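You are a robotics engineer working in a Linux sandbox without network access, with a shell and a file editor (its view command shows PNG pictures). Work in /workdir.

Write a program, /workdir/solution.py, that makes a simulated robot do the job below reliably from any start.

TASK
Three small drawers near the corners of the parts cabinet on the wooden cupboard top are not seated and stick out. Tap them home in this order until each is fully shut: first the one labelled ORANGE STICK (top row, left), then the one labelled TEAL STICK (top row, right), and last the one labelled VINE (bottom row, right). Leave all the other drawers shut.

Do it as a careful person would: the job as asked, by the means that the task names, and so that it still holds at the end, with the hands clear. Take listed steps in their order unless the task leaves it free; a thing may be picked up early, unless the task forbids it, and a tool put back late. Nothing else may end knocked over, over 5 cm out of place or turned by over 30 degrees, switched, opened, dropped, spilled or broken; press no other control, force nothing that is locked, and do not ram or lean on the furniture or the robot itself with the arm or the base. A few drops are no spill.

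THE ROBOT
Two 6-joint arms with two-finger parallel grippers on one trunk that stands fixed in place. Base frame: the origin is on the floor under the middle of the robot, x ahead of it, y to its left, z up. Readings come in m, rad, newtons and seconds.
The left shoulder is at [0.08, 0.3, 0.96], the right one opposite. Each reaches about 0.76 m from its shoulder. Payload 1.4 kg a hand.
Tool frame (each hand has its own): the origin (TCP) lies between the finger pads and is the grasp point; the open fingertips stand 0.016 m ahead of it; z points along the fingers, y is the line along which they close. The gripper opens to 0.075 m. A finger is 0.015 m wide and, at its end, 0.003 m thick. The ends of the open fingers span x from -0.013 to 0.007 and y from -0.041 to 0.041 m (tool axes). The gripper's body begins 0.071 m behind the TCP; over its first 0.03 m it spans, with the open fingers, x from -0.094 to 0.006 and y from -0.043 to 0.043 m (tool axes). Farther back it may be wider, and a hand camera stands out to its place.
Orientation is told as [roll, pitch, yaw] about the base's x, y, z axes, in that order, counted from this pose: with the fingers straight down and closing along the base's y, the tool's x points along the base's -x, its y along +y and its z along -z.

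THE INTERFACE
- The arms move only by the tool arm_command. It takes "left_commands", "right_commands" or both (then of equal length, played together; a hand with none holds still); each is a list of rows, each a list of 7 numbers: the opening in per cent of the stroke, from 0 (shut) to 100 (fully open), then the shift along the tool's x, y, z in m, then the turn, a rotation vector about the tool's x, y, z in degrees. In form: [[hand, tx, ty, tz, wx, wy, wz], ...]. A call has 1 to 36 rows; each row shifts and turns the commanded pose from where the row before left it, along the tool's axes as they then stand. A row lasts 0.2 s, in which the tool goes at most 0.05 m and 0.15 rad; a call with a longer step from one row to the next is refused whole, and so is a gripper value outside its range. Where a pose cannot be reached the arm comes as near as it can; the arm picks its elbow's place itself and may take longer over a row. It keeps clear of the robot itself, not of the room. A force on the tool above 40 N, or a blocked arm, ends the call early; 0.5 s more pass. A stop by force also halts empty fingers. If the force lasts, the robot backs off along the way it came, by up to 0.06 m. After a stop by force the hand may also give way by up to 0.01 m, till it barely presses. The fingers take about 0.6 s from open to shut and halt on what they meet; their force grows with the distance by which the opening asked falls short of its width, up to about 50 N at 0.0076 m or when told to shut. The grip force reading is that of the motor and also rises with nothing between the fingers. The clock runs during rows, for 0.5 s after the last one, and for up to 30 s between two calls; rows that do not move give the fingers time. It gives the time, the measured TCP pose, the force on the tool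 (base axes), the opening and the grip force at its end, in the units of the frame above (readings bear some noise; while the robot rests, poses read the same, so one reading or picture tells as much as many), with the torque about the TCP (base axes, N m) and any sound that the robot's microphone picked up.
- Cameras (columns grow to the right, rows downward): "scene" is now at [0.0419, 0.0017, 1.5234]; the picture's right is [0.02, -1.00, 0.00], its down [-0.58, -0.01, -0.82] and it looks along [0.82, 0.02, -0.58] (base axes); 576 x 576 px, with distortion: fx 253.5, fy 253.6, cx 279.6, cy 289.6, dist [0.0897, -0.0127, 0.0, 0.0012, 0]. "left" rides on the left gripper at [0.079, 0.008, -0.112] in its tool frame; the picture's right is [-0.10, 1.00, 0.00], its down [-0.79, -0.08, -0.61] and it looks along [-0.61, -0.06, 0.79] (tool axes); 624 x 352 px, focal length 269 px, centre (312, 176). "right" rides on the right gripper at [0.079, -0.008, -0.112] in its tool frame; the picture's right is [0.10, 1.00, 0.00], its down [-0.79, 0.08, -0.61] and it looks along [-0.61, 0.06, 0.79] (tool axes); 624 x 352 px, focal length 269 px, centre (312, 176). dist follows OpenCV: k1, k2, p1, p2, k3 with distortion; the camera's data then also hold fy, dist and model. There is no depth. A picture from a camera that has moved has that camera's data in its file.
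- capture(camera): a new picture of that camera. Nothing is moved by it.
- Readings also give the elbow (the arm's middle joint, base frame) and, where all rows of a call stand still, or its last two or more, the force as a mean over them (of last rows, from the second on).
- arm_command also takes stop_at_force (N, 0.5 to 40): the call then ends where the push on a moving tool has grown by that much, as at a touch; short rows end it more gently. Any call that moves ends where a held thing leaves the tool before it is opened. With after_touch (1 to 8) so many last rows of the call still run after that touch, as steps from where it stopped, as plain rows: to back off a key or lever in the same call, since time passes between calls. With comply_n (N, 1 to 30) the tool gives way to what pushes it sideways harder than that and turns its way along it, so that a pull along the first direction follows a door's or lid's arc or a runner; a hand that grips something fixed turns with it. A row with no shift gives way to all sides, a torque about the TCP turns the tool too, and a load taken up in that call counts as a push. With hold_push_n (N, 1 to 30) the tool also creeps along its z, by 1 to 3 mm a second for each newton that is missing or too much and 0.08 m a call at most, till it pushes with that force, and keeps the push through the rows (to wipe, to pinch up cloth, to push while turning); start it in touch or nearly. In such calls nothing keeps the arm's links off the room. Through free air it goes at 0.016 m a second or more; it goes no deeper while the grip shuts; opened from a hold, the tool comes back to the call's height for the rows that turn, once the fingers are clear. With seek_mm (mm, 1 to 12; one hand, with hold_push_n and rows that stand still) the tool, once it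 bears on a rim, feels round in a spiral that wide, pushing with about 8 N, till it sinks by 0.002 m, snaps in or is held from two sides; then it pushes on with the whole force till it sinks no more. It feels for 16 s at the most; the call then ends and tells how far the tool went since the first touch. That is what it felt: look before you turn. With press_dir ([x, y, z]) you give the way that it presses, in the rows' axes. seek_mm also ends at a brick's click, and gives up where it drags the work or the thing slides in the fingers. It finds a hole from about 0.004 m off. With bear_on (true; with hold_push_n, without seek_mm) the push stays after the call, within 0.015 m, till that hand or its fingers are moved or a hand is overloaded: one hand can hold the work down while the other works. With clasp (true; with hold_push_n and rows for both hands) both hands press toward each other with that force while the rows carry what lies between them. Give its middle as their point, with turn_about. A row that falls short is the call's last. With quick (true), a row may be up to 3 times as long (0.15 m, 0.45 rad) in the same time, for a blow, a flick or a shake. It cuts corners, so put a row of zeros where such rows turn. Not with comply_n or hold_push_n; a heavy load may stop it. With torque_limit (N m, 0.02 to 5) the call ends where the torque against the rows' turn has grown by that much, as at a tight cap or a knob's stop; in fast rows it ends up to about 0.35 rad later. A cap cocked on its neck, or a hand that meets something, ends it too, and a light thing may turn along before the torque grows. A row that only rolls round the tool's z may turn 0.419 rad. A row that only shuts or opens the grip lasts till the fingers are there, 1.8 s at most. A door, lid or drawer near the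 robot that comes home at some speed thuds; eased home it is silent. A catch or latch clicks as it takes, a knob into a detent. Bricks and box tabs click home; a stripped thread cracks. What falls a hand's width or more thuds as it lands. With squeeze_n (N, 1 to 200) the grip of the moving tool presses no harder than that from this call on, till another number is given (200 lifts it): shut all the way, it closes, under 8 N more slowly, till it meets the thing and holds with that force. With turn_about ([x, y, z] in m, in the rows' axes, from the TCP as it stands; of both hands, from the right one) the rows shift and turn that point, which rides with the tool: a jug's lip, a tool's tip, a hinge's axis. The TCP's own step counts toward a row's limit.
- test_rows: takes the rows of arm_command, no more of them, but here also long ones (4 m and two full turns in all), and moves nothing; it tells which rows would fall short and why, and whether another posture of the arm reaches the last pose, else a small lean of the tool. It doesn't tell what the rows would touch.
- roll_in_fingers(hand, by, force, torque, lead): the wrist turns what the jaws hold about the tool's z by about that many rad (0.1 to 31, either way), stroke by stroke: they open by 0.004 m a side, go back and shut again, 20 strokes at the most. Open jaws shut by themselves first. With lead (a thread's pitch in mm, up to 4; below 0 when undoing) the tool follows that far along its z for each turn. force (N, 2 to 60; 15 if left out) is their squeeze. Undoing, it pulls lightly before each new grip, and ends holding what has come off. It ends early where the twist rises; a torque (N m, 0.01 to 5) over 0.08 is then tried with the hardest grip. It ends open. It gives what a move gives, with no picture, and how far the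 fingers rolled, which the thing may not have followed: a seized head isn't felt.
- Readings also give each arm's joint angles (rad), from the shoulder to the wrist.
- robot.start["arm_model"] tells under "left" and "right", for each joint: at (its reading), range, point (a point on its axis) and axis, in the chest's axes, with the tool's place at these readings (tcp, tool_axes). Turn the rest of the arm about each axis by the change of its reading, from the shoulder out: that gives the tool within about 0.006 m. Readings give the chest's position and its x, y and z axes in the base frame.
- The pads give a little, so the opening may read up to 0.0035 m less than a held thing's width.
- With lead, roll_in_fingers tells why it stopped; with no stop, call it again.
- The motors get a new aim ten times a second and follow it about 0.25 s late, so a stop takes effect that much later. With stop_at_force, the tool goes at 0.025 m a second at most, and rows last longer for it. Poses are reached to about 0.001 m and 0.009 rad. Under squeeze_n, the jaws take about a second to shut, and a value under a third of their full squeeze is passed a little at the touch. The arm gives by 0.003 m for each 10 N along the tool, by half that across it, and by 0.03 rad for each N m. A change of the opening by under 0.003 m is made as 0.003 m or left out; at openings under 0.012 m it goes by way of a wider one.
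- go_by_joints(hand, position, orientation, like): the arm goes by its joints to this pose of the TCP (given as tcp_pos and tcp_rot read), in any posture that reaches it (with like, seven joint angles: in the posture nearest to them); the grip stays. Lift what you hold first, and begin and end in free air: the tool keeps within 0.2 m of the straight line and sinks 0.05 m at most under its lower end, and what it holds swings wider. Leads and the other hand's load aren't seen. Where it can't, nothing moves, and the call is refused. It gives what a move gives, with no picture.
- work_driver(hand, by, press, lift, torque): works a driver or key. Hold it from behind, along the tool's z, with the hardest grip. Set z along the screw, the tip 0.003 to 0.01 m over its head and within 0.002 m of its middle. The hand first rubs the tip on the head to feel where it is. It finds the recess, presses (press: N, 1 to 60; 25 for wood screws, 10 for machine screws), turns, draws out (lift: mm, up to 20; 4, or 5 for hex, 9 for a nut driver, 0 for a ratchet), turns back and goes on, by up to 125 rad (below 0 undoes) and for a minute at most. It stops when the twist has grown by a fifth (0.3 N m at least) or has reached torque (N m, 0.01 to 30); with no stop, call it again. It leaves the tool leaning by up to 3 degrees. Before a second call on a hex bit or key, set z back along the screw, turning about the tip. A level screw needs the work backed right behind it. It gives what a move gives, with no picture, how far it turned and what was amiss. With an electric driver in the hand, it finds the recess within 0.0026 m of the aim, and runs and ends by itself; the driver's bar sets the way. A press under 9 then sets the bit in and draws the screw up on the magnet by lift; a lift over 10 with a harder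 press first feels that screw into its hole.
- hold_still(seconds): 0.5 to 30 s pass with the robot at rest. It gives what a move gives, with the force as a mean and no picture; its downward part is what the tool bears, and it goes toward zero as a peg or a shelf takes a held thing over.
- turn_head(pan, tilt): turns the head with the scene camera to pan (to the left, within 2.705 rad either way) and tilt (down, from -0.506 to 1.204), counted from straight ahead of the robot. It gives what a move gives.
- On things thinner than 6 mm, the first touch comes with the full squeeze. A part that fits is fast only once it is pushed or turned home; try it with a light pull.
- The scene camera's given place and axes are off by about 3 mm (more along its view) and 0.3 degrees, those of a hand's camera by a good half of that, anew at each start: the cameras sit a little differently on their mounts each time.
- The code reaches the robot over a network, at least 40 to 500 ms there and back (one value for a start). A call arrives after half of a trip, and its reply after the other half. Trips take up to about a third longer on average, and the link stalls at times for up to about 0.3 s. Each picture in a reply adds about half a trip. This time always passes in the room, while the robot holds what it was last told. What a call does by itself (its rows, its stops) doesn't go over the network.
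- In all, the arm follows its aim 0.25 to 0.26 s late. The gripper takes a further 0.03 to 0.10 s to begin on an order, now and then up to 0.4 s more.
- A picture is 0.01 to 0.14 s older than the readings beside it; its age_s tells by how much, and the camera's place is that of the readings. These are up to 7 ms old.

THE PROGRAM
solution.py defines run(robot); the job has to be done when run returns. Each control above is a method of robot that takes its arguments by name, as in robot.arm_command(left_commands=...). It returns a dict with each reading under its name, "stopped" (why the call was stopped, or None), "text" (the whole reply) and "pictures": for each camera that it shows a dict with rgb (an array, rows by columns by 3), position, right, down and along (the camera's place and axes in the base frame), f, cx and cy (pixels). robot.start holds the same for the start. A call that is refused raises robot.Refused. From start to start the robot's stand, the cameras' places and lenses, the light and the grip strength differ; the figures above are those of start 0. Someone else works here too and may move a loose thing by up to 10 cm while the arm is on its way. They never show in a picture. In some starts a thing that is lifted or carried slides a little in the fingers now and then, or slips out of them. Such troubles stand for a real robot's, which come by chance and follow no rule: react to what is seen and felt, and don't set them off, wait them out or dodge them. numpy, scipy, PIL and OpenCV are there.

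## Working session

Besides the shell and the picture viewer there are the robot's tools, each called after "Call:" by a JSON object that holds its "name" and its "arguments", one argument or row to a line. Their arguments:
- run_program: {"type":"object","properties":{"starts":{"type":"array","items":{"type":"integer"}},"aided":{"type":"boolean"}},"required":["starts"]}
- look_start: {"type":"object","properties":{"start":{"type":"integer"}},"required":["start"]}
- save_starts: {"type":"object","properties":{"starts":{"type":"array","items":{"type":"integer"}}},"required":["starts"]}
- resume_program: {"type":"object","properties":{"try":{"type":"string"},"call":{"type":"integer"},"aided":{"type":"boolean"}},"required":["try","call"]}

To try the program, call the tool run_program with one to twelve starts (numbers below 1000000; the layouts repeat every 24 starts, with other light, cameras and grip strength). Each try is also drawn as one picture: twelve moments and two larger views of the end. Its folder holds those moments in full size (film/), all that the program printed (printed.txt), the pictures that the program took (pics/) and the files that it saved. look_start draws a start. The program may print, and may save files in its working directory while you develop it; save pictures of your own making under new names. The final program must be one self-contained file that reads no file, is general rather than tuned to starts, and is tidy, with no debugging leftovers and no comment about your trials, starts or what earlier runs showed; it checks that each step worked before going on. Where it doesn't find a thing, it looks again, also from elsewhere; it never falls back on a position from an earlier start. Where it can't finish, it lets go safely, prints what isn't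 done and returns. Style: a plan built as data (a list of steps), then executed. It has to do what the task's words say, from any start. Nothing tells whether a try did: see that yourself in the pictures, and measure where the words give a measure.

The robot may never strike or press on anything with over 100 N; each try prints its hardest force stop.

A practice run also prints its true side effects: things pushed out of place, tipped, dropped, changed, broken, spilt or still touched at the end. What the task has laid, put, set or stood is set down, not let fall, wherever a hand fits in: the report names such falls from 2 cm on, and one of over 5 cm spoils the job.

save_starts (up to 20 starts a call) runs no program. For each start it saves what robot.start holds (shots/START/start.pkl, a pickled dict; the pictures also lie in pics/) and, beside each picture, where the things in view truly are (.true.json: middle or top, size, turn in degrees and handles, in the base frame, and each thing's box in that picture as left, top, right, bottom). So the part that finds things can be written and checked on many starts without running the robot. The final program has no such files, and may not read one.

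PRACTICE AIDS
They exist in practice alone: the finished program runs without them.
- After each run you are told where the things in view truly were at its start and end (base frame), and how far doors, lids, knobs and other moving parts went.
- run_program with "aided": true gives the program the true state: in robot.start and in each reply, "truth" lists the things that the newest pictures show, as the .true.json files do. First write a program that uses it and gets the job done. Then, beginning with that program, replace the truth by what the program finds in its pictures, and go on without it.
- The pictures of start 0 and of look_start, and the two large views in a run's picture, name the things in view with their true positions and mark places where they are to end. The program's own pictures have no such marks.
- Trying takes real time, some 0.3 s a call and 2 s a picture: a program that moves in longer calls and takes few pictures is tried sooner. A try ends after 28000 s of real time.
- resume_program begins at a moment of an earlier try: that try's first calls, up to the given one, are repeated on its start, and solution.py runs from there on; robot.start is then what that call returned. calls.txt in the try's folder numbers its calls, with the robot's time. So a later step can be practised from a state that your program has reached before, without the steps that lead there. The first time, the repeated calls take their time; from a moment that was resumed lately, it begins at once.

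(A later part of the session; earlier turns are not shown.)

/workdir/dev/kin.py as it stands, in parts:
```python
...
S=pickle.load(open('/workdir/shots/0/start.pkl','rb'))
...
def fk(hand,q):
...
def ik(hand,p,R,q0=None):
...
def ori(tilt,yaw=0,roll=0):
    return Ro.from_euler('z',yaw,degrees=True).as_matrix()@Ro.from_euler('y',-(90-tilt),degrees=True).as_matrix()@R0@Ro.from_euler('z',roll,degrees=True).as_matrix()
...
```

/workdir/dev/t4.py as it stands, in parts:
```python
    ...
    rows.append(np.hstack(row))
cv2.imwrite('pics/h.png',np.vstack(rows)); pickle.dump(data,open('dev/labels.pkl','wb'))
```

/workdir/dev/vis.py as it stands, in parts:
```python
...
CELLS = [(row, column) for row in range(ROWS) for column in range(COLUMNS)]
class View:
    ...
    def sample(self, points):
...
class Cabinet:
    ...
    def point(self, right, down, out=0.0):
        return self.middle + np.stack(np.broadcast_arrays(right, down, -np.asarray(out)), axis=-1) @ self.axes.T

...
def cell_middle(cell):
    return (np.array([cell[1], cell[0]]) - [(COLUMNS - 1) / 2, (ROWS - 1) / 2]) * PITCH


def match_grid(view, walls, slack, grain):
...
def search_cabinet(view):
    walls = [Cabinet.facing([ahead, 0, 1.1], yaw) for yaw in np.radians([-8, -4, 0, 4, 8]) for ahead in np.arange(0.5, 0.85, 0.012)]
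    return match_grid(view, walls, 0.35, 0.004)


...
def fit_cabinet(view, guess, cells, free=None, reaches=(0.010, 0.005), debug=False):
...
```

View /workdir/runs/005_start7/film.png

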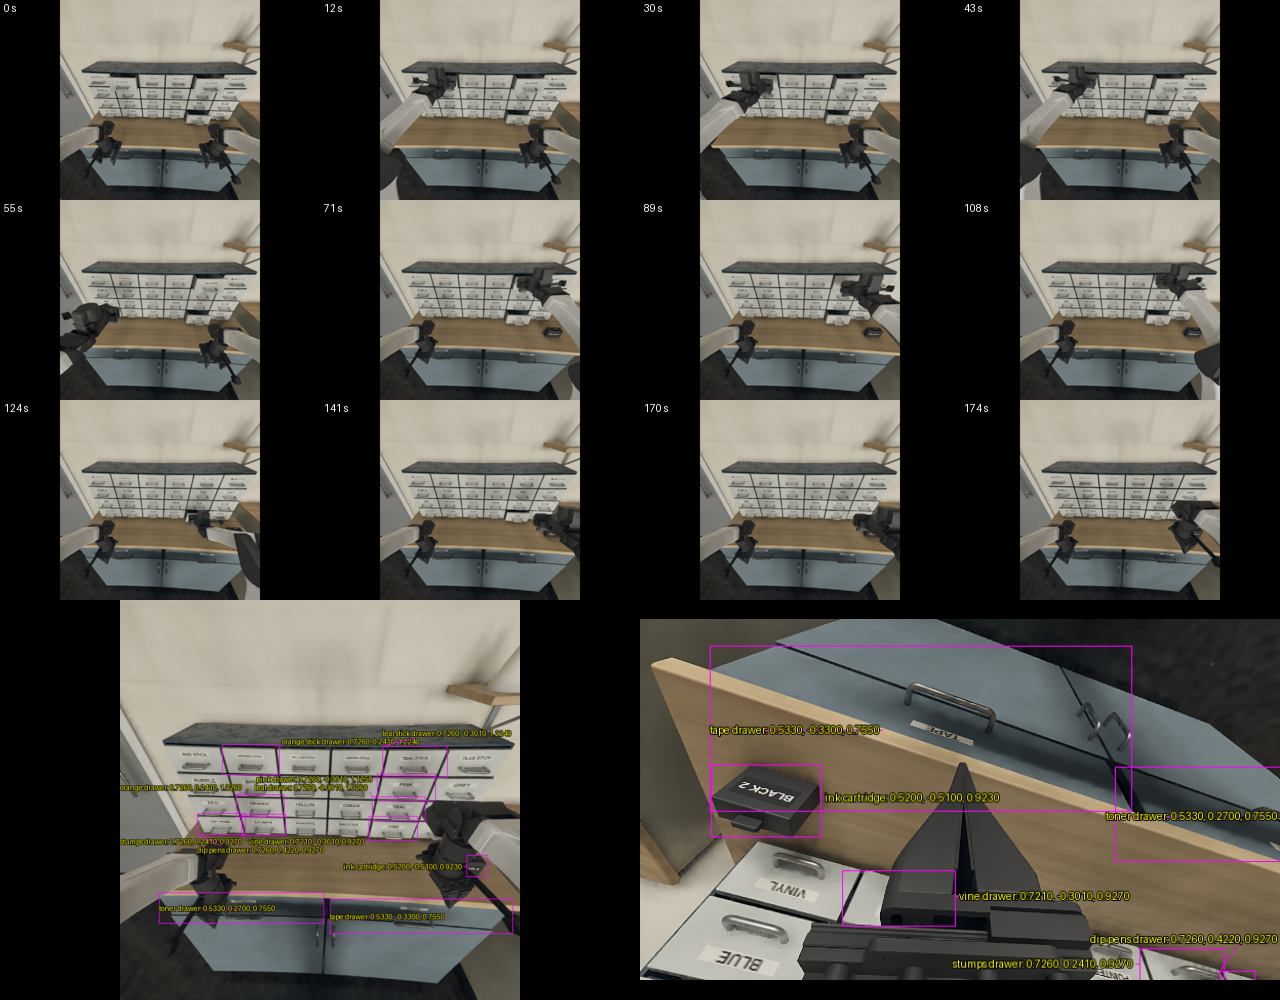

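View /workdir/runs/005_start7/pics/003_left.png

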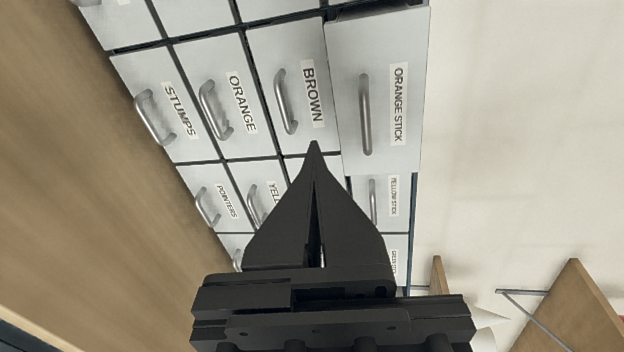

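```bash
cd /workdir && cat shots/0/pics/*scene.true.json | head -60; cat > dev/t5.py <<'E'
import sys,pickle,glob,time; sys.path.insert(0,'dev')
from vis import *
np.set_printoptions(precision=4,suppress=True,linewidth=200)
cell={'orange stick drawer':(0,1),'teal stick drawer':(0,4),'vine drawer':(3,4)}
def square_up(view, guess, pivot):
    ends = cv2.createLineSegmentDetector().detect(view.grey.astype(np.uint8))[0].reshape(-1, 2, 2)
    length = np.linalg.norm(ends[:, 0] - ends[:, 1], axis=1)
    ends = ends[length > 25]
    rays = np.concatenate([(ends + 0.5 - view.centre) / view.focal, np.ones((len(ends), 2, 1))], axis=2) @ view.axes
    normals = np.cross(rays[:, 0], rays[:, 1])
    weight = np.linalg.norm(normals, axis=1)
    normals /= weight[:, None]
    steps = np.radians(np.arange(-10, 10.1, 1))
    turns = Rotation.from_rotvec(np.stack(np.meshgrid(steps, steps, steps), axis=-1).reshape(-1, 3)).as_matrix()
    skew = np.abs(normals @ (turns @ guess.axes[:, :2])).min(axis=2)
    turn = turns[np.argmax(np.exp(-0.5 * (skew / 0.012) ** 2) @ weight)]
    return Cabinet(pivot + turn @ (guess.middle - pivot), turn @ guess.axes)
if __name__=='__main__':
  for st in (2,3,4,7,15,18):
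    s=pickle.load(open(f'shots/{st}/start.pkl','rb')); v=View(s['pictures']['scene'])
    c0=fit_cabinet(v,search_cabinet(v)[0],CELLS)
    print('start',st)
    for f in sorted(glob.glob(f'runs/005_start{st}/cap*t.pkl')):
        if int(f[-15:-4].split('cap')[-1].lstrip('ap')[:2]) not in (1,5,6,10,11,15): continue
        p,tr,name,tcp=pickle.load(open(f,'rb')); v=View(p); k=cell[name]
        near=[c for c in CELLS if abs(c[1]-k[1])<=2 and c!=k]
        t=time.time(); g0=square_up(v,c0,c0.point(*cell_middle(k))); t1=time.time()
        walls = [Cabinet(g0.point(0, 0, out), g0.axes) for out in np.arange(-0.048, 0.049, 0.004)]
        g,sc=match_grid(v, walls, 0.08, 0.002); t2=time.time()
        r=fit_cabinet(v,g,near,reaches=(.006,.006,.004),debug=True)
        if r is None: print(f,'none'); continue
        c=r[0]
        print(f[-15:-4],round(sc,2),len(r[2]),(abs(r[3])<.001).sum(),'sq err',np.degrees(Rotation.from_matrix(c.axes@g0.axes.T).as_rotvec()).round(1),(c.point(*cell_middle(k))-c0.point(*cell_middle(k))),np.degrees(Rotation.from_matrix(c.axes@c0.axes.T).as_rotvec()).round(1),'t %.1f %.1f'%(t1-t,t2-t1))
E
python dev/t5.py
```

```text
{"time_s": 0.0, "things": [{"name": "orange stick drawer", "centre": [0.666, 0.291, 1.224], "handles": [[0.572, 0.291, 1.22]], "moves": "slides", "axis": [-1.0, 0.0, 0.0], "now": 0.06, "shut_open": [0.0, 0.15], "box": [122, 222, 212, 270]}, {"name": "teal stick drawer", "centre": [0.666, -0.251, 1.224], "handles": [[0.572, -0.251, 1.22]], "moves": "slides", "axis": [-1.0, 0.0, 0.0], "now": 0.06, "shut_open": [0.0, 0.15], "box": [344, 223, 435, 273]}, {"name": "vine drawer", "centre": [0.666, -0.251, 0.927], "handles": [[0.572, -0.251, 0.923]], "moves": "slides", "axis": [-1.0, 0.0, 0.0], "now": 0.06, "shut_open": [0.0, 0.15], "box":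 [332, 313, 398, 356]}, {"name": "toner drawer", "centre": [0.533, 0.32, 0.755], "handles": [[0.382, 0.32, 0.754]], "moves": "slides", "axis": [-1.0, 0.0, 0.0], "now": 0.0, "shut_open": [0.0, 0.27], "box": [50, 415, 272, 456]}, {"name": "tape drawer", "centre": [0.533, -0.28, 0.755], "handles": [[0.382, -0.28, 0.754]], "moves": "slides", "axis": [-1.0, 0.0, 0.0], "now": 0.0, "shut_open": [0.0, 0.27], "box": [280, 420, 509, 462]}, {"name": "ink cartridge", "centre": [0.52, -0.46, 0.923], "size": [0.09, 0.036, 0.086], "yaw": -90.0, "tilt": 0, "foot_top_z": [0.88, 0.966], "box": [441, 360, 471, 364]}, {"name": "charcoal stick", "centre": [0.715, -0.246, 0.901], "size": [0.12, 0.01, 0.008], "yaw": -91.0, "tilt": 0, "foot_top_z": [0.897, 0.905], "box": [340, 324, 372, 327]}, {"name": "stumps drawer", "centre": [0.726, 0.291, 0.927], "handles": [[0.632, 0.291, 0.923]], "moves": "slides", "axis": [-1.0, 0.0, 0.0], "now": 0.0, "shut_open": [0.0, 0.15], "box": [166, 311, 224, 339]}, {"name": "orange drawer", "centre": [0.726, 0.291, 1.026], "handles": [[0.632, 0.291, 1.022]], "moves": "slides", "axis": [-1.0, 0.0, 0.0], "now": 0.0, "shut_open": [0.0, 0.15], "box": [158, 286, 221, 314]}, {"name": "vinyl drawer", "centre": [0.726, -0.432, 0.927], "handles": [[0.632, -0.432, 0.923]], "moves": "slides", "axis": [-1.0, 0.0, 0.0], "now": 0.0, "shut_open": [0.0, 0.15], "box": [388, 314, 453, 344]}, {"name": "charcoal stick", "centre": [0.747, -0.246, 0.901], "size": [0.12, 0.01, 0.008], "yaw": -91.0, "tilt": 0, "foot_top_z": [0.897, 0.905], "box": [338, 318, 369, 321]}, {"name": "teal drawer", "centre": [0.726, -0.251, 1.026], "handles": [[0.632, -0.251, 1.022]], "moves": "slides", "axis": [-1.0, 0.0, 0.0], "now": 0.0, "shut_open": [0.0, 0.15], "box": [336, 288, 400, 318]}]}start 2
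/cap01_left 0.33 123 120 sq err [0.3 0.8 0.7] [-0.0063  0.0053  0.0269] [-1.7 -3.3 -0.3] t 0.1 0.4
/cap05_left 0.35 131 131 sq err [ 0.2 -0.2  0.6] [-0.0065  0.0022  0.0271] [-1.8 -3.2 -0.5] t 0.1 0.5
cap06_right 0.23 60 41 sq err [ 0.1 -6.1  0.1] [0.0259 0.0012 0.0319] [2.1 3.9 1.2] t 0.1 0.4
cap10_right 0.31 107 102 sq err [-0.1  0.8  0.4] [-0.0068 -0.0017  0.034 ] [ 2.  -4.2  0.4] t 0.1 0.5
cap11_right 0.36 121 119 sq err [ 0.  -0.1 -0.2] [0.013  0.0039 0.0337] [ 2.  -4.1 -0.2] t 0.1 0.4
cap15_right 0.4 127 125 sq err [ 0.1 -0.2 -0.1] [0.0129 0.0043 0.0345] [ 2.1 -4.2 -0.1] t 0.1 0.4
start 3
/cap01_left 0.38 129 127 sq err [-0.1  0.4  0.1] [-0.0018  0.004   0.0032] [-0.1 -0.6  0.1] t 0.1 0.4
/cap05_left 0.4 132 129 sq err [-0.1 -0.6  0.2] [-0.0015  0.0042  0.0032] [-0.1 -0.6  0.2] t 0.1 0.5
cap06_right 0.32 105 101 sq err [ 0.   0.2 -0.2] [-0.0012 -0.0022  0.0023] [-2.  -0.8 -1.2] t 0.1 0.4
cap10_right 0.34 109 107 sq err [-0.1  0.2 -0.1] [-0.0007 -0.0023  0.0027] [-2.1 -0.8 -1.1] t 0.1 0.4
cap11_right 0.39 123 120 sq err [-0.2  0.3  0.4] [ 0.0027 -0.0096  0.0022] [-2.2 -0.7 -0.6] t 0.1 0.4
cap15_right 0.44 129 128 sq err [-0.3  0.2  0.4] [ 0.0031 -0.0092  0.003 ] [-2.3 -0.8 -0.6] t 0.1 0.4
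start 4
/cap01_left 0.37 126 124 sq err [ 0.  -0.4 -0.3] [-0.0114 -0.0026  0.0291] [ 1.  -3.4 -1.3] t 0.1 0.4
/cap05_left 0.39 131 131 sq err [-0.1 -0.3 -0.3] [-0.0097 -0.0029  0.0289] [ 0.9 -3.3 -1.3] t 0.1 0.4
cap06_right 0.32 106 104 sq err [ 0.1 -0.2 -0.5] [ 0.0003 -0.0072  0.0005] [ 1.1 -0.2 -1.5] t 0.1 0.4
cap10_right 0.35 113 108 sq err [-0.1 -0.2  0.4] [ 0.0003 -0.0071  0.0011] [ 0.9 -0.2 -1.6] t 0.1 0.4
cap11_right 0.36 124 119 sq err [-0.4  1.   0.3] [ 0.001  -0.0054  0.0017] [ 0.6 -0.  -1.7] t 0.1 0.4
cap15_right 0.38 128 126 sq err [-0.4  0.9  0.3] [ 0.0012 -0.0053  0.0021] [ 0.5 -0.1 -1.7] t 0.1 0.4
start 7
/cap01_left 0.29 128 127 sq err [-0.1 -6.7  0.4] [ 0.0101  0.0104 -0.0232] [-5.2  3.3  1.1] t 0.1 0.5
/cap05_left 0.32 141 141 sq err [-0.2 -6.6  0.3] [ 0.0104  0.0104 -0.0235] [-5.2  3.4  1. ] t 0.1 0.4
cap06_right 0.3 107 100 sq err [0.2 0.3 0.7] [ 0.0001 -0.0113 -0.006 ] [ 2.2  1.3 -1.3] t 0.1 0.4
cap10_right 0.34 117 111 sq err [0.1 0.3 0.5] [-0.0013 -0.0113 -0.0059] [ 2.1  1.3 -1.5] t 0.1 0.4
cap11_right 0.39 131 126 sq err [-0.1  0.4  0.2] [-0.0076 -0.0039 -0.0062] [ 1.9  1.4 -1.8] t 0.1 0.4
cap15_right 0.41 133 133 sq err [-0.2  0.4  0.2] [-0.0075 -0.0051 -0.0054] [ 1.8  1.4 -1.9] t 0.1 0.4
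start 15
/cap01_left 0.38 127 123 sq err [-0.4 -0.8 -0.3] [-0.0147 -0.0052  0.0228] [-0.4 -2.8 -1.3] t 0.1 0.4
/cap05_left 0.39 135 132 sq err [-0.4 -0.8 -0.5] [-0.0152 -0.0076  0.0228] [-0.4 -2.8 -1.5] t 0.1 0.4
cap06_right 0.3 106 103 sq err [ 0.  -0.3  0.3] [ 0.0076  0.0017 -0.0149] [1.  1.7 0.3] t 0.1 0.4
cap10_right 0.34 118 115 sq err [-0.  -0.4  0.2] [ 0.0064  0.0019 -0.0141] [1.  1.6 0.2] t 0.1 0.4
cap11_right 0.36 135 127 sq err [0.  0.7 0.1] [-0.0013  0.0068 -0.0146] [1.  1.7 0.1] t 0.1 0.4
cap15_right 0.43 136 134 sq err [ 0.  -0.3 -0. ] [-0.0011  0.005  -0.0139] [ 1.   1.7 -0. ] t 0.1 0.4
start 18
/cap01_left 0.34 126 125 sq err [-0.3 -0.6  0.2] [ 0.0132  0.001  -0.0296] [ 1.7  3.4 -0.8] t 0.1 0.4
/cap05_left 0.37 136 136 sq err [-0.2 -0.6  0.2] [ 0.0133  0.0013 -0.0293] [ 1.8  3.4 -0.8] t 0.1 0.4
cap06_right 0.28 103 98 sq err [ 0.3 -0.3 -0. ] [ 0.0164  0.0091 -0.0246] [1.3 2.7 1. ] t 0.1 0.4
cap10_right 0.36 113 112 sq err [ 0.2 -0.2 -0.2] [0.0204 0.0072 0.0746] [1.2 2.8 0.8] t 0.1 0.4
cap11_right 0.38 104 94 sq err [ 0.3 -0.1 -0.3] [0.0079 0.0114 0.0741] [1.3 2.9 0.8] t 0.1 0.4
cap15_right 0.37 123 122 sq err [ 0.3 -0.3  0.5] [ 0.0024  0.0125 -0.0237] [1.3 2.7 0.5] t 0.1 0.4
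```

```bash
cd /workdir && cat > dev/t6.py <<'E'
import sys,pickle,glob,time; sys.path.insert(0,'dev')
from vis import *
np.set_printoptions(precision=4,suppress=True,linewidth=200)
cell={'orange stick drawer':(0,1),'teal stick drawer':(0,4),'vine drawer':(3,4)}
def turned(c,turn,pivot):
    T=Rotation.from_rotvec(turn).as_matrix(); return Cabinet(pivot+T@(c.middle-pivot),T@c.axes)
def search2(view,guess,k):
    pivot=guess.point(*cell_middle(k),0.45)
    leans=np.radians([-6,-3,0,3,6])
    turns=[turned(guess,[a,b,0],pivot) for a in leans for b in leans]
    walls=[Cabinet(g.point(0,0,out),g.axes) for g in turns for out in np.arange(-0.032,0.033,0.008)]
    return match_grid(view,walls,0.036,0.003)
rng=np.random.default_rng(int(sys.argv[1]))
for st in (2,3,4,7,15,18):
    s=pickle.load(open(f'shots/{st}/start.pkl','rb')); v=View(s['pictures']['scene'])
    c0=fit_cabinet(v,search_cabinet(v)[0],CELLS)
    for n in (1,6,11):
        f=glob.glob(f'runs/005_start{st}/cap{n:02d}*t.pkl')[0]
        p,tr,name,tcp=pickle.load(open(f,'rb')); v=View(p); k=cell[name]
        near=[c for c in CELLS if abs(c[1]-k[1])<=2 and c!=k]
        t=time.time(); g,sc=search2(v,c0,k); t1=time.time()
        r=fit_cabinet(v,g,near,reaches=(.008,.006,.006,.004),debug=True)
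        if r is None: print(f,'none'); continue
        c=r[0]; t2=time.time()
        out=[]
        for i in range(4):
            piv=c.point(*cell_middle(k),rng.uniform(.35,.6))
            gg=turned(c,np.radians(rng.uniform(-1,1,3)*[8,8,4]),piv); gg.middle=gg.middle+rng.uniform(-.012,.012,3)
            g2,sc2=search2(v,gg,k); r2=fit_cabinet(v,g2,near,reaches=(.008,.006,.006,.004),debug=True)
            out.append(None if r2 is None else (round(1000*np.linalg.norm(r2[0].point(*cell_middle(k))-c.point(*cell_middle(k)))),int((abs(r2[3])<.001).sum())))
        print(st,n,round(sc,2),len(r[2]),(abs(r[3])<.001).sum(),(c.point(*cell_middle(k))-c0.point(*cell_middle(k))),np.degrees(Rotation.from_matrix(c.axes@c0.axes.T).as_rotvec()).round(1),'t %.1f %.1f'%(t1-t,t2-t1),out,flush=True)
E
python dev/t6.py 1
```

```text
2 1 0.28 123 120 [-0.0063  0.0053  0.0269] [-1.7 -3.3 -0.3] t 1.9 1.1 [(0, 120), (0, 120), (0, 120), (0, 120)]
2 6 0.28 102 98 [-0.0094 -0.0006  0.0332] [ 1.7 -4.1  0.8] t 2.0 0.8 [(0, 98), (0, 98), (0, 98), (0, 98)]
2 11 0.32 121 119 [0.013  0.0039 0.0337] [ 2.  -4.1 -0.2] t 2.0 0.5 [(0, 119), (99, 108), (0, 119), (0, 119)]
3 1 0.36 129 127 [-0.0018  0.004   0.0032] [-0.1 -0.6  0.1] t 2.0 0.9 [(0, 127), (0, 127), (0, 127), (0, 127)]
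3 6 0.29 105 101 [-0.0012 -0.0022  0.0023] [-2.  -0.8 -1.2] t 2.1 0.7 [(0, 101), (0, 101), (98, 84), (0, 101)]
3 11 0.36 123 120 [ 0.0027 -0.0096  0.0022] [-2.2 -0.7 -0.6] t 2.1 0.7 [(0, 120), (0, 120), (0, 120), (0, 120)]
4 1 0.35 126 124 [-0.0114 -0.0026  0.0291] [ 1.  -3.4 -1.3] t 2.1 0.8 [(0, 124), (0, 124), (0, 124), (0, 124)]
4 6 0.27 106 104 [ 0.0003 -0.0072  0.0005] [ 1.1 -0.2 -1.5] t 2.1 0.7 [(99, 89), (0, 104), (0, 104), (0, 104)]
4 11 0.35 124 119 [ 0.001  -0.0054  0.0017] [ 0.6 -0.  -1.7] t 2.2 0.9 [(0, 119), (0, 119), (0, 119), (0, 119)]
7 1 0.31 128 127 [ 0.0101  0.0104 -0.0232] [-5.2  3.3  1.1] t 2.1 0.9 [(0, 127), (0, 127), (0, 127), (0, 127)]
7 6 0.3 107 100 [ 0.0001 -0.0113 -0.006 ] [ 2.2  1.3 -1.3] t 2.2 0.6 [(0, 100), (0, 100), (0, 100), (0, 100)]
7 11 0.34 131 126 [-0.0076 -0.0039 -0.0062] [ 1.9  1.4 -1.8] t 2.0 0.6 [(0, 126), (0, 126), (0, 126), (0, 126)]
15 1 0.36 127 123 [-0.0147 -0.0052  0.0228] [-0.4 -2.8 -1.3] t 2.1 1.0 [(0, 123), (0, 123), (0, 123), (0, 123)]
15 6 0.27 106 103 [ 0.0076  0.0017 -0.0149] [1.  1.7 0.3] t 2.1 0.8 [(0, 103), (99, 86), (0, 103), (0, 103)]
15 11 0.33 135 127 [-0.0013  0.0068 -0.0146] [1.  1.7 0.1] t 2.2 0.9 [(99, 111), (0, 127), (99, 111), (0, 127)]
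18 1 0.3 126 125 [ 0.0132  0.001  -0.0296] [ 1.7  3.4 -0.8] t 2.0 1.1 [(0, 125), (0, 125), (0, 125), (0, 125)]
18 6 0.25 103 98 [ 0.0164  0.0091 -0.0246] [1.3 2.7 1. ] t 2.1 0.8 [(99, 79), (0, 98), (0, 98), (0, 98)]
18 11 0.29 125 122 [ 0.0025  0.0134 -0.0246] [1.4 2.8 0.6] t 2.0 0.8 [(0, 122), (0, 122), (99, 94), (0, 122)]
```

```bash
cd /workdir && cat > dev/t7.py <<'E'
import sys,pickle,glob,time; sys.path.insert(0,'dev')
from vis import *
from PIL import Image, ImageDraw, ImageFont
np.set_printoptions(precision=2,suppress=True,linewidth=200)
def ink_pil(text):
    im=Image.new('L',(900,100),0); ImageDraw.Draw(im).text((10,10),text,fill=255,font=ImageFont.load_default(64),stroke_width=2)
    return np.array(im.crop(im.getbbox()),np.float32)
def ink_cv(text):
    im=np.zeros((100,900),np.uint8); cv2.putText(im,text,(10,70),cv2.FONT_HERSHEY_SIMPLEX,2,255,8,cv2.LINE_AA)
    x,y,w,h=cv2.boundingRect(im); return im[y:y+h,x:x+w].astype(np.float32)
def score(view,c,k,text,out,ink):
    g=0.0005
    m=cell_middle(k); r,d=np.meshgrid(np.arange(-.06,.06,g),np.arange(-.036,-.004,g))
    flat=np.nan_to_num(view.sample(c.point(m[0]+r,m[1]+d,out))).astype(np.float32)
    hp=lambda a:cv2.GaussianBlur(a,(0,0),1.0)-cv2.GaussianBlur(a,(0,0),sigmaX=6,sigmaY=1)
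    flat=hp(flat)
    t=ink(text); best=(0,)
    asp=t.shape[1]/t.shape[0]
    for w in np.arange(.02,.095,.001):
        for h in (.006,.008,.010,.012,.014):
            if not 0.55<w/h/asp<1.5: continue
            tt=hp(-cv2.copyMakeBorder(cv2.resize(t,(round(w/g),round(h/g)),interpolation=cv2.INTER_AREA),2,2,8,8,cv2.BORDER_CONSTANT,value=0))
            _,s,_,at=cv2.minMaxLoc(cv2.matchTemplate(flat,tt,cv2.TM_CCOEFF_NORMED))
            best=max(best,(round(s,2),round(w,3),h))
    return best
names=['ORANGE STICK','TEAL STICK','VINE','RED STICK','YELLOW STICK','GREEN STICK','BLUE STICK','VINYL','TEAL','ORANGE','PINK','BROWN']
if __name__=='__main__':
  print(names)
  for ink in (ink_pil,ink_cv):
    print(ink.__name__)
    for p,name,k,mid,ax,_,_ in pickle.load(open('dev/labels.pkl','rb')):
        v=View(p); c=Cabinet(mid,ax); true=name[:-7].upper()
        s=[score(v,c,k,n,.056,ink) for n in names]
        print('%-13s'%true,tuple(map(float,s[names.index(true)])),np.array([x[0] for x in s]))
E
time python dev/t7.py
```

```text
['ORANGE STICK', 'TEAL STICK', 'VINE', 'RED STICK', 'YELLOW STICK', 'GREEN STICK', 'BLUE STICK', 'VINYL', 'TEAL', 'ORANGE', 'PINK', 'BROWN']
ink_pil
ORANGE STICK  (0.83, 0.083, 0.008) [0.83 0.56 0.45 0.58 0.47 0.52 0.55 0.44 0.46 0.83 0.54 0.41]
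TEAL STICK    (0.85, 0.083, 0.01) [0.35 0.85 0.45 0.7  0.36 0.58 0.55 0.44 0.9  0.41 0.52 0.46]
VINE          (0.9, 0.045, 0.014) [0.38 0.44 0.9  0.43 0.37 0.41 0.53 0.64 0.54 0.52 0.68 0.41]
ORANGE STICK  (0.78, 0.083, 0.008) [0.78 0.5  0.41 0.53 0.47 0.45 0.52 0.49 0.48 0.79 0.48 0.41]
TEAL STICK    (0.84, 0.083, 0.01) [0.36 0.84 0.44 0.68 0.37 0.61 0.58 0.43 0.9  0.42 0.53 0.46]
VINE          (0.88, 0.045, 0.014) [0.38 0.43 0.88 0.43 0.36 0.42 0.54 0.63 0.51 0.49 0.68 0.42]
ORANGE STICK  (0.81, 0.083, 0.008) [0.81 0.5  0.43 0.56 0.47 0.49 0.56 0.47 0.47 0.83 0.52 0.4 ]
TEAL STICK    (0.83, 0.083, 0.01) [0.36 0.83 0.45 0.7  0.37 0.59 0.56 0.45 0.89 0.4  0.54 0.46]
VINE          (0.89, 0.045, 0.014) [0.41 0.44 0.89 0.42 0.37 0.39 0.52 0.63 0.52 0.49 0.69 0.43]
ORANGE STICK  (0.8, 0.083, 0.008) [0.8  0.54 0.46 0.59 0.48 0.46 0.56 0.45 0.47 0.83 0.51 0.39]
TEAL STICK    (0.81, 0.083, 0.01) [0.35 0.81 0.47 0.66 0.39 0.58 0.56 0.46 0.89 0.37 0.54 0.48]
VINE          (0.79, 0.045, 0.014) [0.41 0.43 0.79 0.42 0.41 0.35 0.52 0.56 0.52 0.43 0.62 0.43]
ORANGE STICK  (0.81, 0.083, 0.008) [0.81 0.5  0.41 0.57 0.45 0.44 0.53 0.47 0.5  0.82 0.49 0.46]
TEAL STICK    (0.84, 0.083, 0.01) [0.36 0.84 0.43 0.69 0.37 0.55 0.54 0.44 0.88 0.42 0.52 0.48]
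VINE          (0.82, 0.045, 0.014) [0.39 0.43 0.82 0.43 0.39 0.36 0.53 0.61 0.53 0.45 0.64 0.43]
ORANGE STICK  (0.8, 0.083, 0.008) [0.8  0.49 0.41 0.58 0.49 0.47 0.55 0.45 0.47 0.8  0.48 0.45]
TEAL STICK    (0.83, 0.083, 0.01) [0.35 0.83 0.46 0.7  0.39 0.56 0.57 0.47 0.87 0.42 0.52 0.46]
VINE          (0.85, 0.045, 0.014) [0.4  0.45 0.85 0.45 0.4  0.41 0.54 0.57 0.53 0.49 0.66 0.42]
ink_cv
ORANGE STICK  (0.63, 0.081, 0.008) [0.63 0.52 0.42 0.56 0.51 0.49 0.52 0.42 0.44 0.84 0.5  0.39]
TEAL STICK    (0.64, 0.081, 0.01) [0.43 0.64 0.43 0.7  0.45 0.41 0.55 0.43 0.88 0.42 0.51 0.48]
VINE          (0.86, 0.046, 0.014) [0.44 0.46 0.86 0.47 0.46 0.44 0.61 0.58 0.55 0.46 0.68 0.41]
ORANGE STICK  (0.63, 0.081, 0.008) [0.63 0.46 0.42 0.51 0.5  0.46 0.47 0.47 0.47 0.82 0.48 0.39]
TEAL STICK    (0.64, 0.081, 0.01) [0.41 0.64 0.43 0.7  0.43 0.42 0.54 0.42 0.87 0.42 0.5  0.47]
VINE          (0.84, 0.046, 0.014) [0.47 0.49 0.84 0.46 0.49 0.43 0.57 0.59 0.54 0.43 0.65 0.4 ]
ORANGE STICK  (0.63, 0.081, 0.008) [0.63 0.49 0.42 0.52 0.52 0.48 0.51 0.43 0.44 0.84 0.48 0.41]
TEAL STICK    (0.64, 0.081, 0.01) [0.41 0.64 0.45 0.68 0.43 0.4  0.54 0.43 0.88 0.41 0.53 0.48]
VINE          (0.86, 0.046, 0.014) [0.46 0.48 0.86 0.46 0.5  0.44 0.58 0.6  0.54 0.43 0.67 0.42]
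ORANGE STICK  (0.65, 0.081, 0.008) [0.65 0.52 0.46 0.53 0.55 0.48 0.49 0.43 0.44 0.85 0.49 0.42]
TEAL STICK    (0.64, 0.081, 0.01) [0.42 0.64 0.48 0.68 0.45 0.43 0.5  0.45 0.88 0.4  0.52 0.5 ]
VINE          (0.77, 0.047, 0.014) [0.45 0.52 0.77 0.51 0.5  0.42 0.61 0.53 0.52 0.41 0.58 0.46]
ORANGE STICK  (0.63, 0.081, 0.008) [0.63 0.49 0.41 0.52 0.51 0.48 0.47 0.46 0.46 0.82 0.45 0.46]
TEAL STICK    (0.65, 0.081, 0.01) [0.44 0.65 0.42 0.64 0.47 0.41 0.52 0.42 0.89 0.42 0.52 0.51]
VINE          (0.81, 0.046, 0.014) [0.45 0.5  0.81 0.5  0.51 0.46 0.61 0.59 0.52 0.39 0.6  0.46]
ORANGE STICK  (0.63, 0.081, 0.008) [0.63 0.51 0.41 0.52 0.54 0.48 0.51 0.43 0.45 0.81 0.46 0.43]
TEAL STICK    (0.65, 0.081, 0.01) [0.44 0.65 0.47 0.64 0.47 0.41 0.53 0.46 0.88 0.43 0.5  0.48]
VINE          (0.82, 0.046, 0.014) [0.46 0.49 0.82 0.5  0.51 0.47 0.61 0.53 0.53 0.43 0.64 0.43]
real	0m36.387s
user	0m35.962s
sys	0m0.234s
```

```bash
cd /workdir && grep -n "stop_at_force" runs/005_start7/solution.py; cat > dev/t8.py <<'E'
import sys; sys.path.insert(0,'dev')
from kin import *
np.set_printoptions(precision=2,suppress=True,linewidth=200)
print(np.array(S['arm_model']['right']['range']).T)
for y in (-.25,-.35):
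  for z,tilts in ((1.258,(0,3,6)),(.96,(18,22))):
    for tilt in tilts:
        q=None
        for x in (.53,.666,.69,.71):
            R=ori(tilt,roll=-90); p=np.array([x,y,z])-.016*R[:,2]
            q,e=ik('right',p,R,q if q is not None else np.array([0,.5,0,1.5,-.3,1.57,-1.4]))
            pts=fk('right',q)[2]
            print(y,z,tilt,x,q,round(e,4),'elbow',pts[3],'wrist',pts[4])
for p,t,r in (((.31,-.3,.985),60,0),((.31,-.3,1.0),45,0),((.33,-.33,1.02),45,-90),((.33,-.33,1.02),30,-90)):
    q,e=ik('right',np.array(p),ori(t,roll=r)); print(p,t,r,q,round(e,4),fk('right',q)[2][3:5])
E
python dev/t8.py
```

```text
47:            if goal>0: a.move(h,[(tcp(goal),R)],step=.03,stop_at_force=30)
49:                a.move(h,[(tcp(.012),R)],step=.03,stop_at_force=30)
50:                a.move(h,[(tcp(goal),R)],step=.0015,stop_at_force=14)
51:                a.move(h,[(tcp(goal),R)],step=.0015,stop_at_force=22)
[[-2.58 -1.54  0.    0.03 -1.54  0.03 -2.06]
 [ 3.02  2.06  0.    3.05  1.54  3.11  2.06]]
-0.25 1.258 0 0.53 [ 0.32 -0.16  0.    1.82 -0.09  1.89 -1.57] 0.0 elbow [ 0.04 -0.31  1.22] wrist [ 0.28 -0.23  1.26]
-0.25 1.258 0 0.666 [ 0.22  0.36  0.    1.25 -0.04  1.79 -1.57] 0.0 elbow [ 0.17 -0.28  1.21] wrist [ 0.41 -0.22  1.26]
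-0.25 1.258 0 0.69 [ 0.21  0.47  0.    1.09  0.01  1.78 -1.57] 0.0 elbow [ 0.2  -0.27  1.2 ] wrist [ 0.44 -0.22  1.26]
-0.25 1.258 0 0.71 [ 0.2   0.57  0.    0.94  0.07  1.77 -1.57] 0.0 elbow [ 0.22 -0.27  1.18] wrist [ 0.46 -0.22  1.26]
-0.25 1.258 3 0.53 [ 0.32 -0.14  0.    1.75  0.02  1.89 -1.55] 0.0 elbow [ 0.04 -0.31  1.22] wrist [ 0.28 -0.23  1.27]
-0.25 1.258 3 0.666 [ 0.22  0.38  0.    1.17  0.08  1.79 -1.56] 0.0 elbow [ 0.17 -0.27  1.21] wrist [ 0.41 -0.22  1.27]
-0.25 1.258 3 0.69 [ 0.21  0.49  0.    1.    0.13  1.78 -1.56] 0.0 elbow [ 0.2  -0.27  1.19] wrist [ 0.44 -0.22  1.27]
-0.25 1.258 3 0.71 [ 0.2   0.6   0.    0.83  0.19  1.77 -1.56] 0.0 elbow [ 0.23 -0.27  1.18] wrist [ 0.46 -0.22  1.27]
-0.25 1.258 6 0.53 [ 0.31 -0.13  0.    1.69  0.12  1.88 -1.54] 0.0 elbow [ 0.05 -0.3   1.22] wrist [ 0.28 -0.23  1.29]
-0.25 1.258 6 0.666 [ 0.22  0.4   0.    1.08  0.2   1.79 -1.55] 0.0 elbow [ 0.18 -0.27  1.2 ] wrist [ 0.41 -0.22  1.29]
-0.25 1.258 6 0.69 [ 0.21  0.52  0.    0.9   0.26  1.78 -1.55] 0.0 elbow [ 0.21 -0.27  1.19] wrist [ 0.44 -0.22  1.29]
-0.25 1.258 6 0.71 [ 0.2   0.65  0.    0.69  0.34  1.77 -1.55] 0.0 elbow [ 0.24 -0.26  1.17] wrist [ 0.46 -0.22  1.29]
-0.25 0.96 18 0.53 [ 0.31  0.17  0.    2.44 -0.71  1.86 -1.47] 0.0 elbow [ 0.12 -0.28  1.22] wrist [ 0.29 -0.23  1.04]
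-0.25 0.96 18 0.666 [ 0.21  0.58  0.    1.83 -0.52  1.77 -1.5 ] 0.0 elbow [ 0.22 -0.27  1.18] wrist [ 0.42 -0.22  1.04]
-0.25 0.96 18 0.69 [ 0.2   0.65  0.    1.7  -0.46  1.76 -1.51] 0.0 elbow [ 0.24 -0.26  1.17] wrist [ 0.45 -0.22  1.04]
-0.25 0.96 18 0.71 [ 0.19  0.72  0.    1.59 -0.41  1.76 -1.51] 0.0 elbow [ 0.25 -0.26  1.16] wrist [ 0.47 -0.22  1.04]
-0.25 0.96 22 0.53 [ 0.3   0.14  0.    2.38 -0.55  1.85 -1.45] 0.0 elbow [ 0.11 -0.28  1.22] wrist [ 0.3  -0.23  1.06]
-0.25 0.96 22 0.666 [ 0.21  0.56  0.    1.78 -0.38  1.77 -1.49] 0.0 elbow [ 0.22 -0.27  1.18] wrist [ 0.43 -0.22  1.06]
-0.25 0.96 22 0.69 [ 0.2   0.64  0.    1.65 -0.32  1.76 -1.49] 0.0 elbow [ 0.23 -0.26  1.17] wrist [ 0.45 -0.22  1.06]
-0.25 0.96 22 0.71 [ 0.19  0.71  0.    1.53 -0.27  1.75 -1.5 ] 0.0 elbow [ 0.25 -0.26  1.16] wrist [ 0.47 -0.22  1.06]
-0.35 1.258 0 0.53 [-0.02 -0.21  0.    1.86 -0.08  1.55 -1.57] 0.0 elbow [ 0.02 -0.3   1.22] wrist [ 0.27 -0.3   1.26]
-0.35 1.258 0 0.666 [-0.01  0.32  0.    1.31 -0.05  1.56 -1.57] 0.0 elbow [ 0.16 -0.3   1.21] wrist [ 0.41 -0.3   1.26]
-0.35 1.258 0 0.69 [-0.01  0.42  0.    1.16 -0.01  1.56 -1.57] 0.0 elbow [ 0.19 -0.3   1.2 ] wrist [ 0.43 -0.3   1.26]
-0.35 1.258 0 0.71 [-0.01  0.52  0.    1.01  0.04  1.56 -1.57] 0.0 elbow [ 0.21 -0.3   1.19] wrist [ 0.45 -0.31  1.26]
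-0.35 1.258 3 0.53 [-0.02 -0.2   0.    1.8   0.02  1.55 -1.57] 0.0 elbow [ 0.03 -0.3   1.22] wrist [ 0.27 -0.3   1.27]
-0.35 1.258 3 0.666 [-0.01  0.33  0.    1.23  0.06  1.56 -1.57] 0.0 elbow [ 0.17 -0.3   1.21] wrist [ 0.41 -0.3   1.27]
-0.35 1.258 3 0.69 [-0.01  0.44  0.    1.08  0.1   1.56 -1.57] 0.0 elbow [ 0.19 -0.3   1.2 ] wrist [ 0.43 -0.3   1.27]
-0.35 1.258 3 0.71 [-0.01  0.55  0.    0.92  0.16  1.56 -1.57] 0.0 elbow [ 0.22 -0.3   1.19] wrist [ 0.45 -0.31  1.27]
-0.35 1.258 6 0.53 [-0.02 -0.18  0.    1.73  0.13  1.55 -1.57] 0.0 elbow [ 0.03 -0.3   1.22] wrist [ 0.28 -0.3   1.28]
-0.35 1.258 6 0.666 [-0.01  0.35  0.    1.15  0.17  1.56 -1.57] 0.0 elbow [ 0.17 -0.3   1.21] wrist [ 0.41 -0.3   1.28]
-0.35 1.258 6 0.69 [-0.01  0.47  0.    0.98  0.23  1.56 -1.57] 0.0 elbow [ 0.2 -0.3  1.2] wrist [ 0.44 -0.3   1.28]
-0.35 1.258 6 0.71 [-0.01  0.58  0.    0.8   0.29  1.56 -1.57] 0.0 elbow [ 0.23 -0.3   1.18] wrist [ 0.46 -0.31  1.28]
-0.35 0.96 18 0.53 [-0.02  0.12  0.    2.5  -0.74  1.55 -1.58] 0.0 elbow [ 0.11 -0.3   1.22] wrist [ 0.29 -0.3   1.04]
-0.35 0.96 18 0.666 [-0.01  0.55  0.    1.89 -0.55  1.56 -1.58] 0.0 elbow [ 0.22 -0.3   1.19] wrist [ 0.42 -0.3   1.04]
-0.35 0.96 18 0.69 [-0.01  0.62  0.    1.76 -0.49  1.56 -1.57] 0.0 elbow [ 0.23 -0.3   1.17] wrist [ 0.45 -0.31  1.04]
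-0.35 0.96 18 0.71 [-0.01  0.69  0.    1.64 -0.44  1.56 -1.57] 0.0 elbow [ 0.25 -0.3   1.16] wrist [ 0.47 -0.31  1.04]
-0.35 0.96 22 0.53 [-0.02  0.09  0.    2.45 -0.58  1.55 -1.58] 0.0 elbow [ 0.1  -0.3   1.22] wrist [ 0.29 -0.3   1.06]
-0.35 0.96 22 0.666 [-0.01  0.53  0.    1.83 -0.41  1.56 -1.58] 0.0 elbow [ 0.21 -0.3   1.19] wrist [ 0.43 -0.31  1.06]
-0.35 0.96 22 0.69 [-0.01  0.61  0.    1.7  -0.35  1.56 -1.58] 0.0 elbow [ 0.23 -0.3   1.18] wrist [ 0.45 -0.31  1.06]
-0.35 0.96 22 0.71 [-0.01  0.68  0.    1.58 -0.31  1.56 -1.58] 0.0 elbow [ 0.25 -0.3   1.17] wrist [ 0.47 -0.31  1.06]
(0.31, -0.3, 0.985) 60 0 [ 0.   -0.4   0.    2.17  0.86  1.57  0.  ] 0.0 [array([-0.02, -0.3 ,  1.2 ]), array([ 0.23, -0.3 ,  1.22])]
(0.31, -0.3, 1.0) 45 0 [ 0.   -0.65  0.    2.34  0.67  1.57  0.  ] 0.0 [array([-0.08, -0.3 ,  1.17]), array([ 0.17, -0.3 ,  1.2 ])]
(0.33, -0.33, 1.02) 45 -90 [ 0.09 -0.7   0.    2.4   0.66  1.64 -1.51] 0.0 [array([-0.09, -0.31,  1.16]), array([ 0.16, -0.29,  1.19])]
(0.33, -0.33, 1.02) 30 -90 [ 0.11 -0.91  0.    2.65  0.36  1.67 -1.52] 0.0 [array([-0.13, -0.32,  1.12]), array([ 0.12, -0.29,  1.14])]
```

```bash
cd /workdir && for s in 2 3 4 7 15 18; do echo "== $s"; grep -v "^   cap\|drawer$" runs/005_start$s/printed.txt | grep -B1 -A1 "stopped" | cut -c1-150; done | head -120; sed -n 28,34p runs/005_start7/calls.txt | cut -c1-300
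```

```text
== 2
left t 46.0 [0.6379 0.1889 1.2612] err [-0.9 -2.1  4.9] [-0.007 -0.012  0.004] [-11.4, 4.2, -8.8] [-0.06, -0.1, 0.07]  []
left t 50.0 [0.6441 0.1899 1.2607] err [ 0.  -1.1  4.4] [0.012 0.04  0.011] [3.1, -2.7, 3.7] [0.03, 0.1, 0.05] stopped in row 16 (left hand): []
left t 52.9 [0.649  0.1873 1.2622] err [-21.8  -3.7   5.9] [0.016 0.05  0.007] [-5.1, -0.6, 1.9] [0.04, 0.03, -0.08]  []
--
right t 109.8 [ 0.638  -0.3496  1.258 ] err [-0.8  1.4  1.7] [-0.005 -0.009  0.007] [-7.1, -0.8, -5.0] [-0.02, -0.08, 0.03]  []
right t 113.4 [ 0.6404 -0.3501  1.2533] err [ 0.   0.9 -3. ] [ 0.     0.066 -0.007] [1.6, -0.6, 1.8] [0.02, 0.15, -0.02] stopped in row 14 (right hand
right t 117.3 [ 0.642  -0.3503  1.2482] err [ 0.   0.7 -8.1] [ 0.003  0.137 -0.018] [1.7, 0.6, 2.6] [0.03, 0.16, 0.0] stopped in row 16 (right hand) [
right t 119.0 [ 0.627  -0.3507  1.2562] err [ 5.   0.3 -8.1] [ 0.003  0.132 -0.017] [2.1, 0.8, 1.4] [0.0, 0.04, -0.03]  []
== 3
left t 43.9 [0.6369 0.287  1.2618] err [-1.9 -4.   5.5] [ 0.004 -0.011  0.002] [-6.6, 0.5, -5.1] [0.05, -0.06, 0.0]  []
left t 47.9 [0.6466 0.2874 1.2586] err [ 0.  -3.6  2.3] [0.007 0.034 0.002] [1.3, 0.2, 0.6] [0.06, 0.11, -0.02] stopped in row 17 (left hand): ['heard
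left t 50.9 [0.6469 0.2873 1.2585] err [ 0.  -3.7  2.2] [0.011 0.075 0.004] [3.4, -1.3, 3.5] [0.02, 0.13, 0.01] stopped in row 11 (left hand): []
left t 52.5 [0.6324 0.2882 1.2643] err [ 5.5 -2.8 -0. ] [0.01  0.073 0.002] [6.6, -1.6, 5.3] [-0.03, 0.01, 0.03]  []
--
right t 103.7 [ 0.6372 -0.2494  1.2592] err [-1.6  1.6  2.9] [ 0.004 -0.013  0.   ] [-4.8, -0.4, -4.1] [0.03, -0.02, -0.01]  []
right t 107.4 [ 0.6463 -0.2494  1.26  ] err [0.  1.6 3.7] [-0.005  0.026 -0.005] [1.6, 1.1, 1.6] [0.01, 0.1, -0.03] stopped in row 15 (right hand) ['h
right t 110.6 [ 0.6466 -0.2495  1.2566] err [0.  1.5 0.3] [-0.014  0.084 -0.007] [1.9, 0.3, 2.3] [-0.02, 0.13, -0.03] stopped in row 13 (right hand) [
right t 112.2 [ 0.6323 -0.25    1.2617] err [ 5.7  1.  -2.6] [-0.014  0.083 -0.004] [11.3, 2.2, 7.9] [-0.02, 0.07, 0.04]  []
== 4
left t 45.3 [0.6359 0.2392 1.2598] err [-2.9 -1.8  3.5] [-0.003 -0.011 -0.   ] [-7.6, 0.4, -5.9] [-0.04, -0.09, 0.01]  []
left t 49.3 [0.6421 0.2382 1.2558] err [ 0.  -2.8 -0.5] [0.012 0.064 0.003] [2.7, -0.8, 3.6] [0.03, 0.13, 0.02] stopped in row 16 (left hand): ['heard
left t 53.9 [0.6506 0.2355 1.2635] err [-20.2  -5.5   7.2] [ 0.016  0.092 -0.   ] [-10.7, -1.8, 1.9] [0.06, 0.07, -0.09]  []
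--
right t 109.9 [ 0.6365 -0.2999  1.2597] err [-2.3  1.1  3.4] [-0.005 -0.009  0.   ] [-5.6, -1.2, -4.7] [-0.03, -0.09, -0.05]  []
right t 114.1 [ 0.6482 -0.299   1.2591] err [0.  2.  2.8] [-0.007  0.036 -0.005] [1.4, 0.8, 1.9] [-0.02, 0.11, -0.07] stopped in row 18 (right hand) [
right t 117.5 [ 0.6485 -0.2987  1.2551] err [ 0.   2.3 -1.2] [-0.007  0.096 -0.01 ] [1.8, 0.7, 1.6] [-0.05, 0.13, -0.02] stopped in row 14 (right hand
right t 119.2 [ 0.6333 -0.2988  1.2616] err [ 4.8  2.2 -2.7] [-0.007  0.092 -0.009] [4.0, 0.5, 3.7] [0.01, 0.02, 0.08]  []
== 7
left t 43.4 [0.6368 0.2407 1.2602] err [-2.  -0.3  3.9] [-0.005 -0.007  0.004] [-7.2, 1.2, -6.0] [-0.01, -0.05, 0.07]  []
left t 44.8 [0.6409 0.2398 1.2596] err [ 0.  -1.2  3.3] [-0.007 -0.007  0.002] [3.2, -1.1, 2.1] [-0.02, -0.02, 0.02] stopped in row 4 (left hand):  []
left t 49.4 [0.6608 0.2398 1.2606] err [-10.   -1.2   4.3] [0.002 0.015 0.009] [-11.4, -0.5, -3.7] [-0.02, -0.17, -0.03]  []
--
right t 102.9 [ 0.6377 -0.3008  1.259 ] err [-1.1  0.2  2.7] [-0.002 -0.007 -0.002] [-7.2, -0.5, -5.8] [-0.06, -0.09, -0.02]  []
right t 107.6 [ 0.6517 -0.3006  1.2588] err [0.  0.4 2.5] [-0.002  0.04  -0.009] [1.9, -0.6, 2.6] [0.03, 0.12, -0.03] stopped in row 20 (right hand) [
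right t 110.4 [ 0.6515 -0.3004  1.2564] err [0.  0.6 0.1] [-0.005  0.085 -0.011] [0.5, 0.3, 1.3] [0.03, 0.12, -0.04] stopped in row 11 (right hand) []
right t 112.0 [ 0.637  -0.3009  1.2625] err [ 5.5  0.1 -1.8] [-0.005  0.083 -0.009] [6.1, 0.2, 4.9] [0.01, 0.01, 0.01]  []
== 15
left t 43.6 [0.6365 0.1902 1.262 ] err [-2.3 -0.8  5.7] [-0.009 -0.014  0.002] [-7.4, 1.2, -5.6] [-0.04, -0.09, 0.08]  []
left t 45.6 [0.6395 0.1894 1.2597] err [ 0.  -1.6  3.4] [0.002 0.012 0.004] [4.5, -2.3, 4.2] [0.04, 0.11, 0.04] stopped in row 7 (left hand):  []
left t 50.2 [0.6487 0.1873 1.2677] err [-22.1  -3.7  11.4] [0.01  0.033 0.004] [-7.7, -1.4, 2.3] [0.04, 0.01, -0.11]  []
--
right t 103.7 [ 0.6387 -0.3512  1.2583] err [-0.1 -0.2  2. ] [-0.005 -0.007  0.   ] [-5.9, -0.6, -4.2] [-0.05, -0.04, 0.07]  []
right t 108.4 [ 0.6546 -0.3522  1.2604] err [ 0.  -1.2  4.1] [-0.002  0.029 -0.004] [1.9, -0.5, 2.4] [-0.02, 0.09, -0.05] stopped in row 21 (right han
right t 111.5 [ 0.6535 -0.3535  1.2581] err [ 0.  -2.5  1.8] [ 0.002  0.084 -0.011] [-0.5, 0.5, 0.8] [-0.01, 0.13, -0.02] stopped in row 11 (right han
right t 113.1 [ 0.6405 -0.3528  1.2653] err [ 7.  -1.8  1. ] [ 0.002  0.075 -0.011] [6.3, 0.2, 4.0] [0.01, -0.03, -0.01]  []
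== 18
right t 109.9 [ 0.6376 -0.2987  1.2593] err [-1.2  2.3  3. ] [-0.005 -0.007  0.   ] [-5.2, -0.9, -4.2] [-0.02, -0.04, -0.01]  []
right t 115.1 [ 0.6602 -0.2985  1.2599] err [0.  2.5 3.6] [-0.009  0.019 -0.007] [0.3, 0.8, -0.2] [0.0, 0.03, -0.01] stopped in row 22 (right hand) ['
right t 117.4 [ 0.6612 -0.2989  1.2608] err [-9.6  2.1  4.5] [-0.013  0.048 -0.008] [-13.4, -0.3, -5.1] [-0.09, -0.15, 0.05]  []
--
right t 168.9 [ 0.6342 -0.299   0.9694] err [-5.5  2.   7.4] [-0.007  0.007 -0.007] [-6.4, 0.5, 0.9] [-0.03, -0.07, -0.05]  []
right t 174.2 [ 0.6578 -0.2993  0.9705] err [0.  1.7 8.5] [-0.012  0.023 -0.019] [-0.9, 0.5, 0.8] [-0.01, 0.07, 0.01] stopped in row 22 (right hand) [
right t 176.8 [ 0.6576 -0.2991  0.9709] err [0.  1.9 8.9] [-0.022  0.051 -0.026] [-0.9, 1.4, 0.9] [0.0, 0.07, -0.03] stopped in row 10 (right hand) []
right t 178.5 [ 0.6404 -0.2994  0.9731] err [2.8 1.6 3.1] [-0.021  0.059 -0.023] [4.9, 0.8, -0.6] [-0.04, 0.02, -0.03]  []
28 66.8 s arm_command
29 71.3 s arm_command
30 72.9 s arm_command
31 76.1 s arm_command
32 76.2 s capture
33 78.4 s arm_command
34 82.1 s arm_command
```

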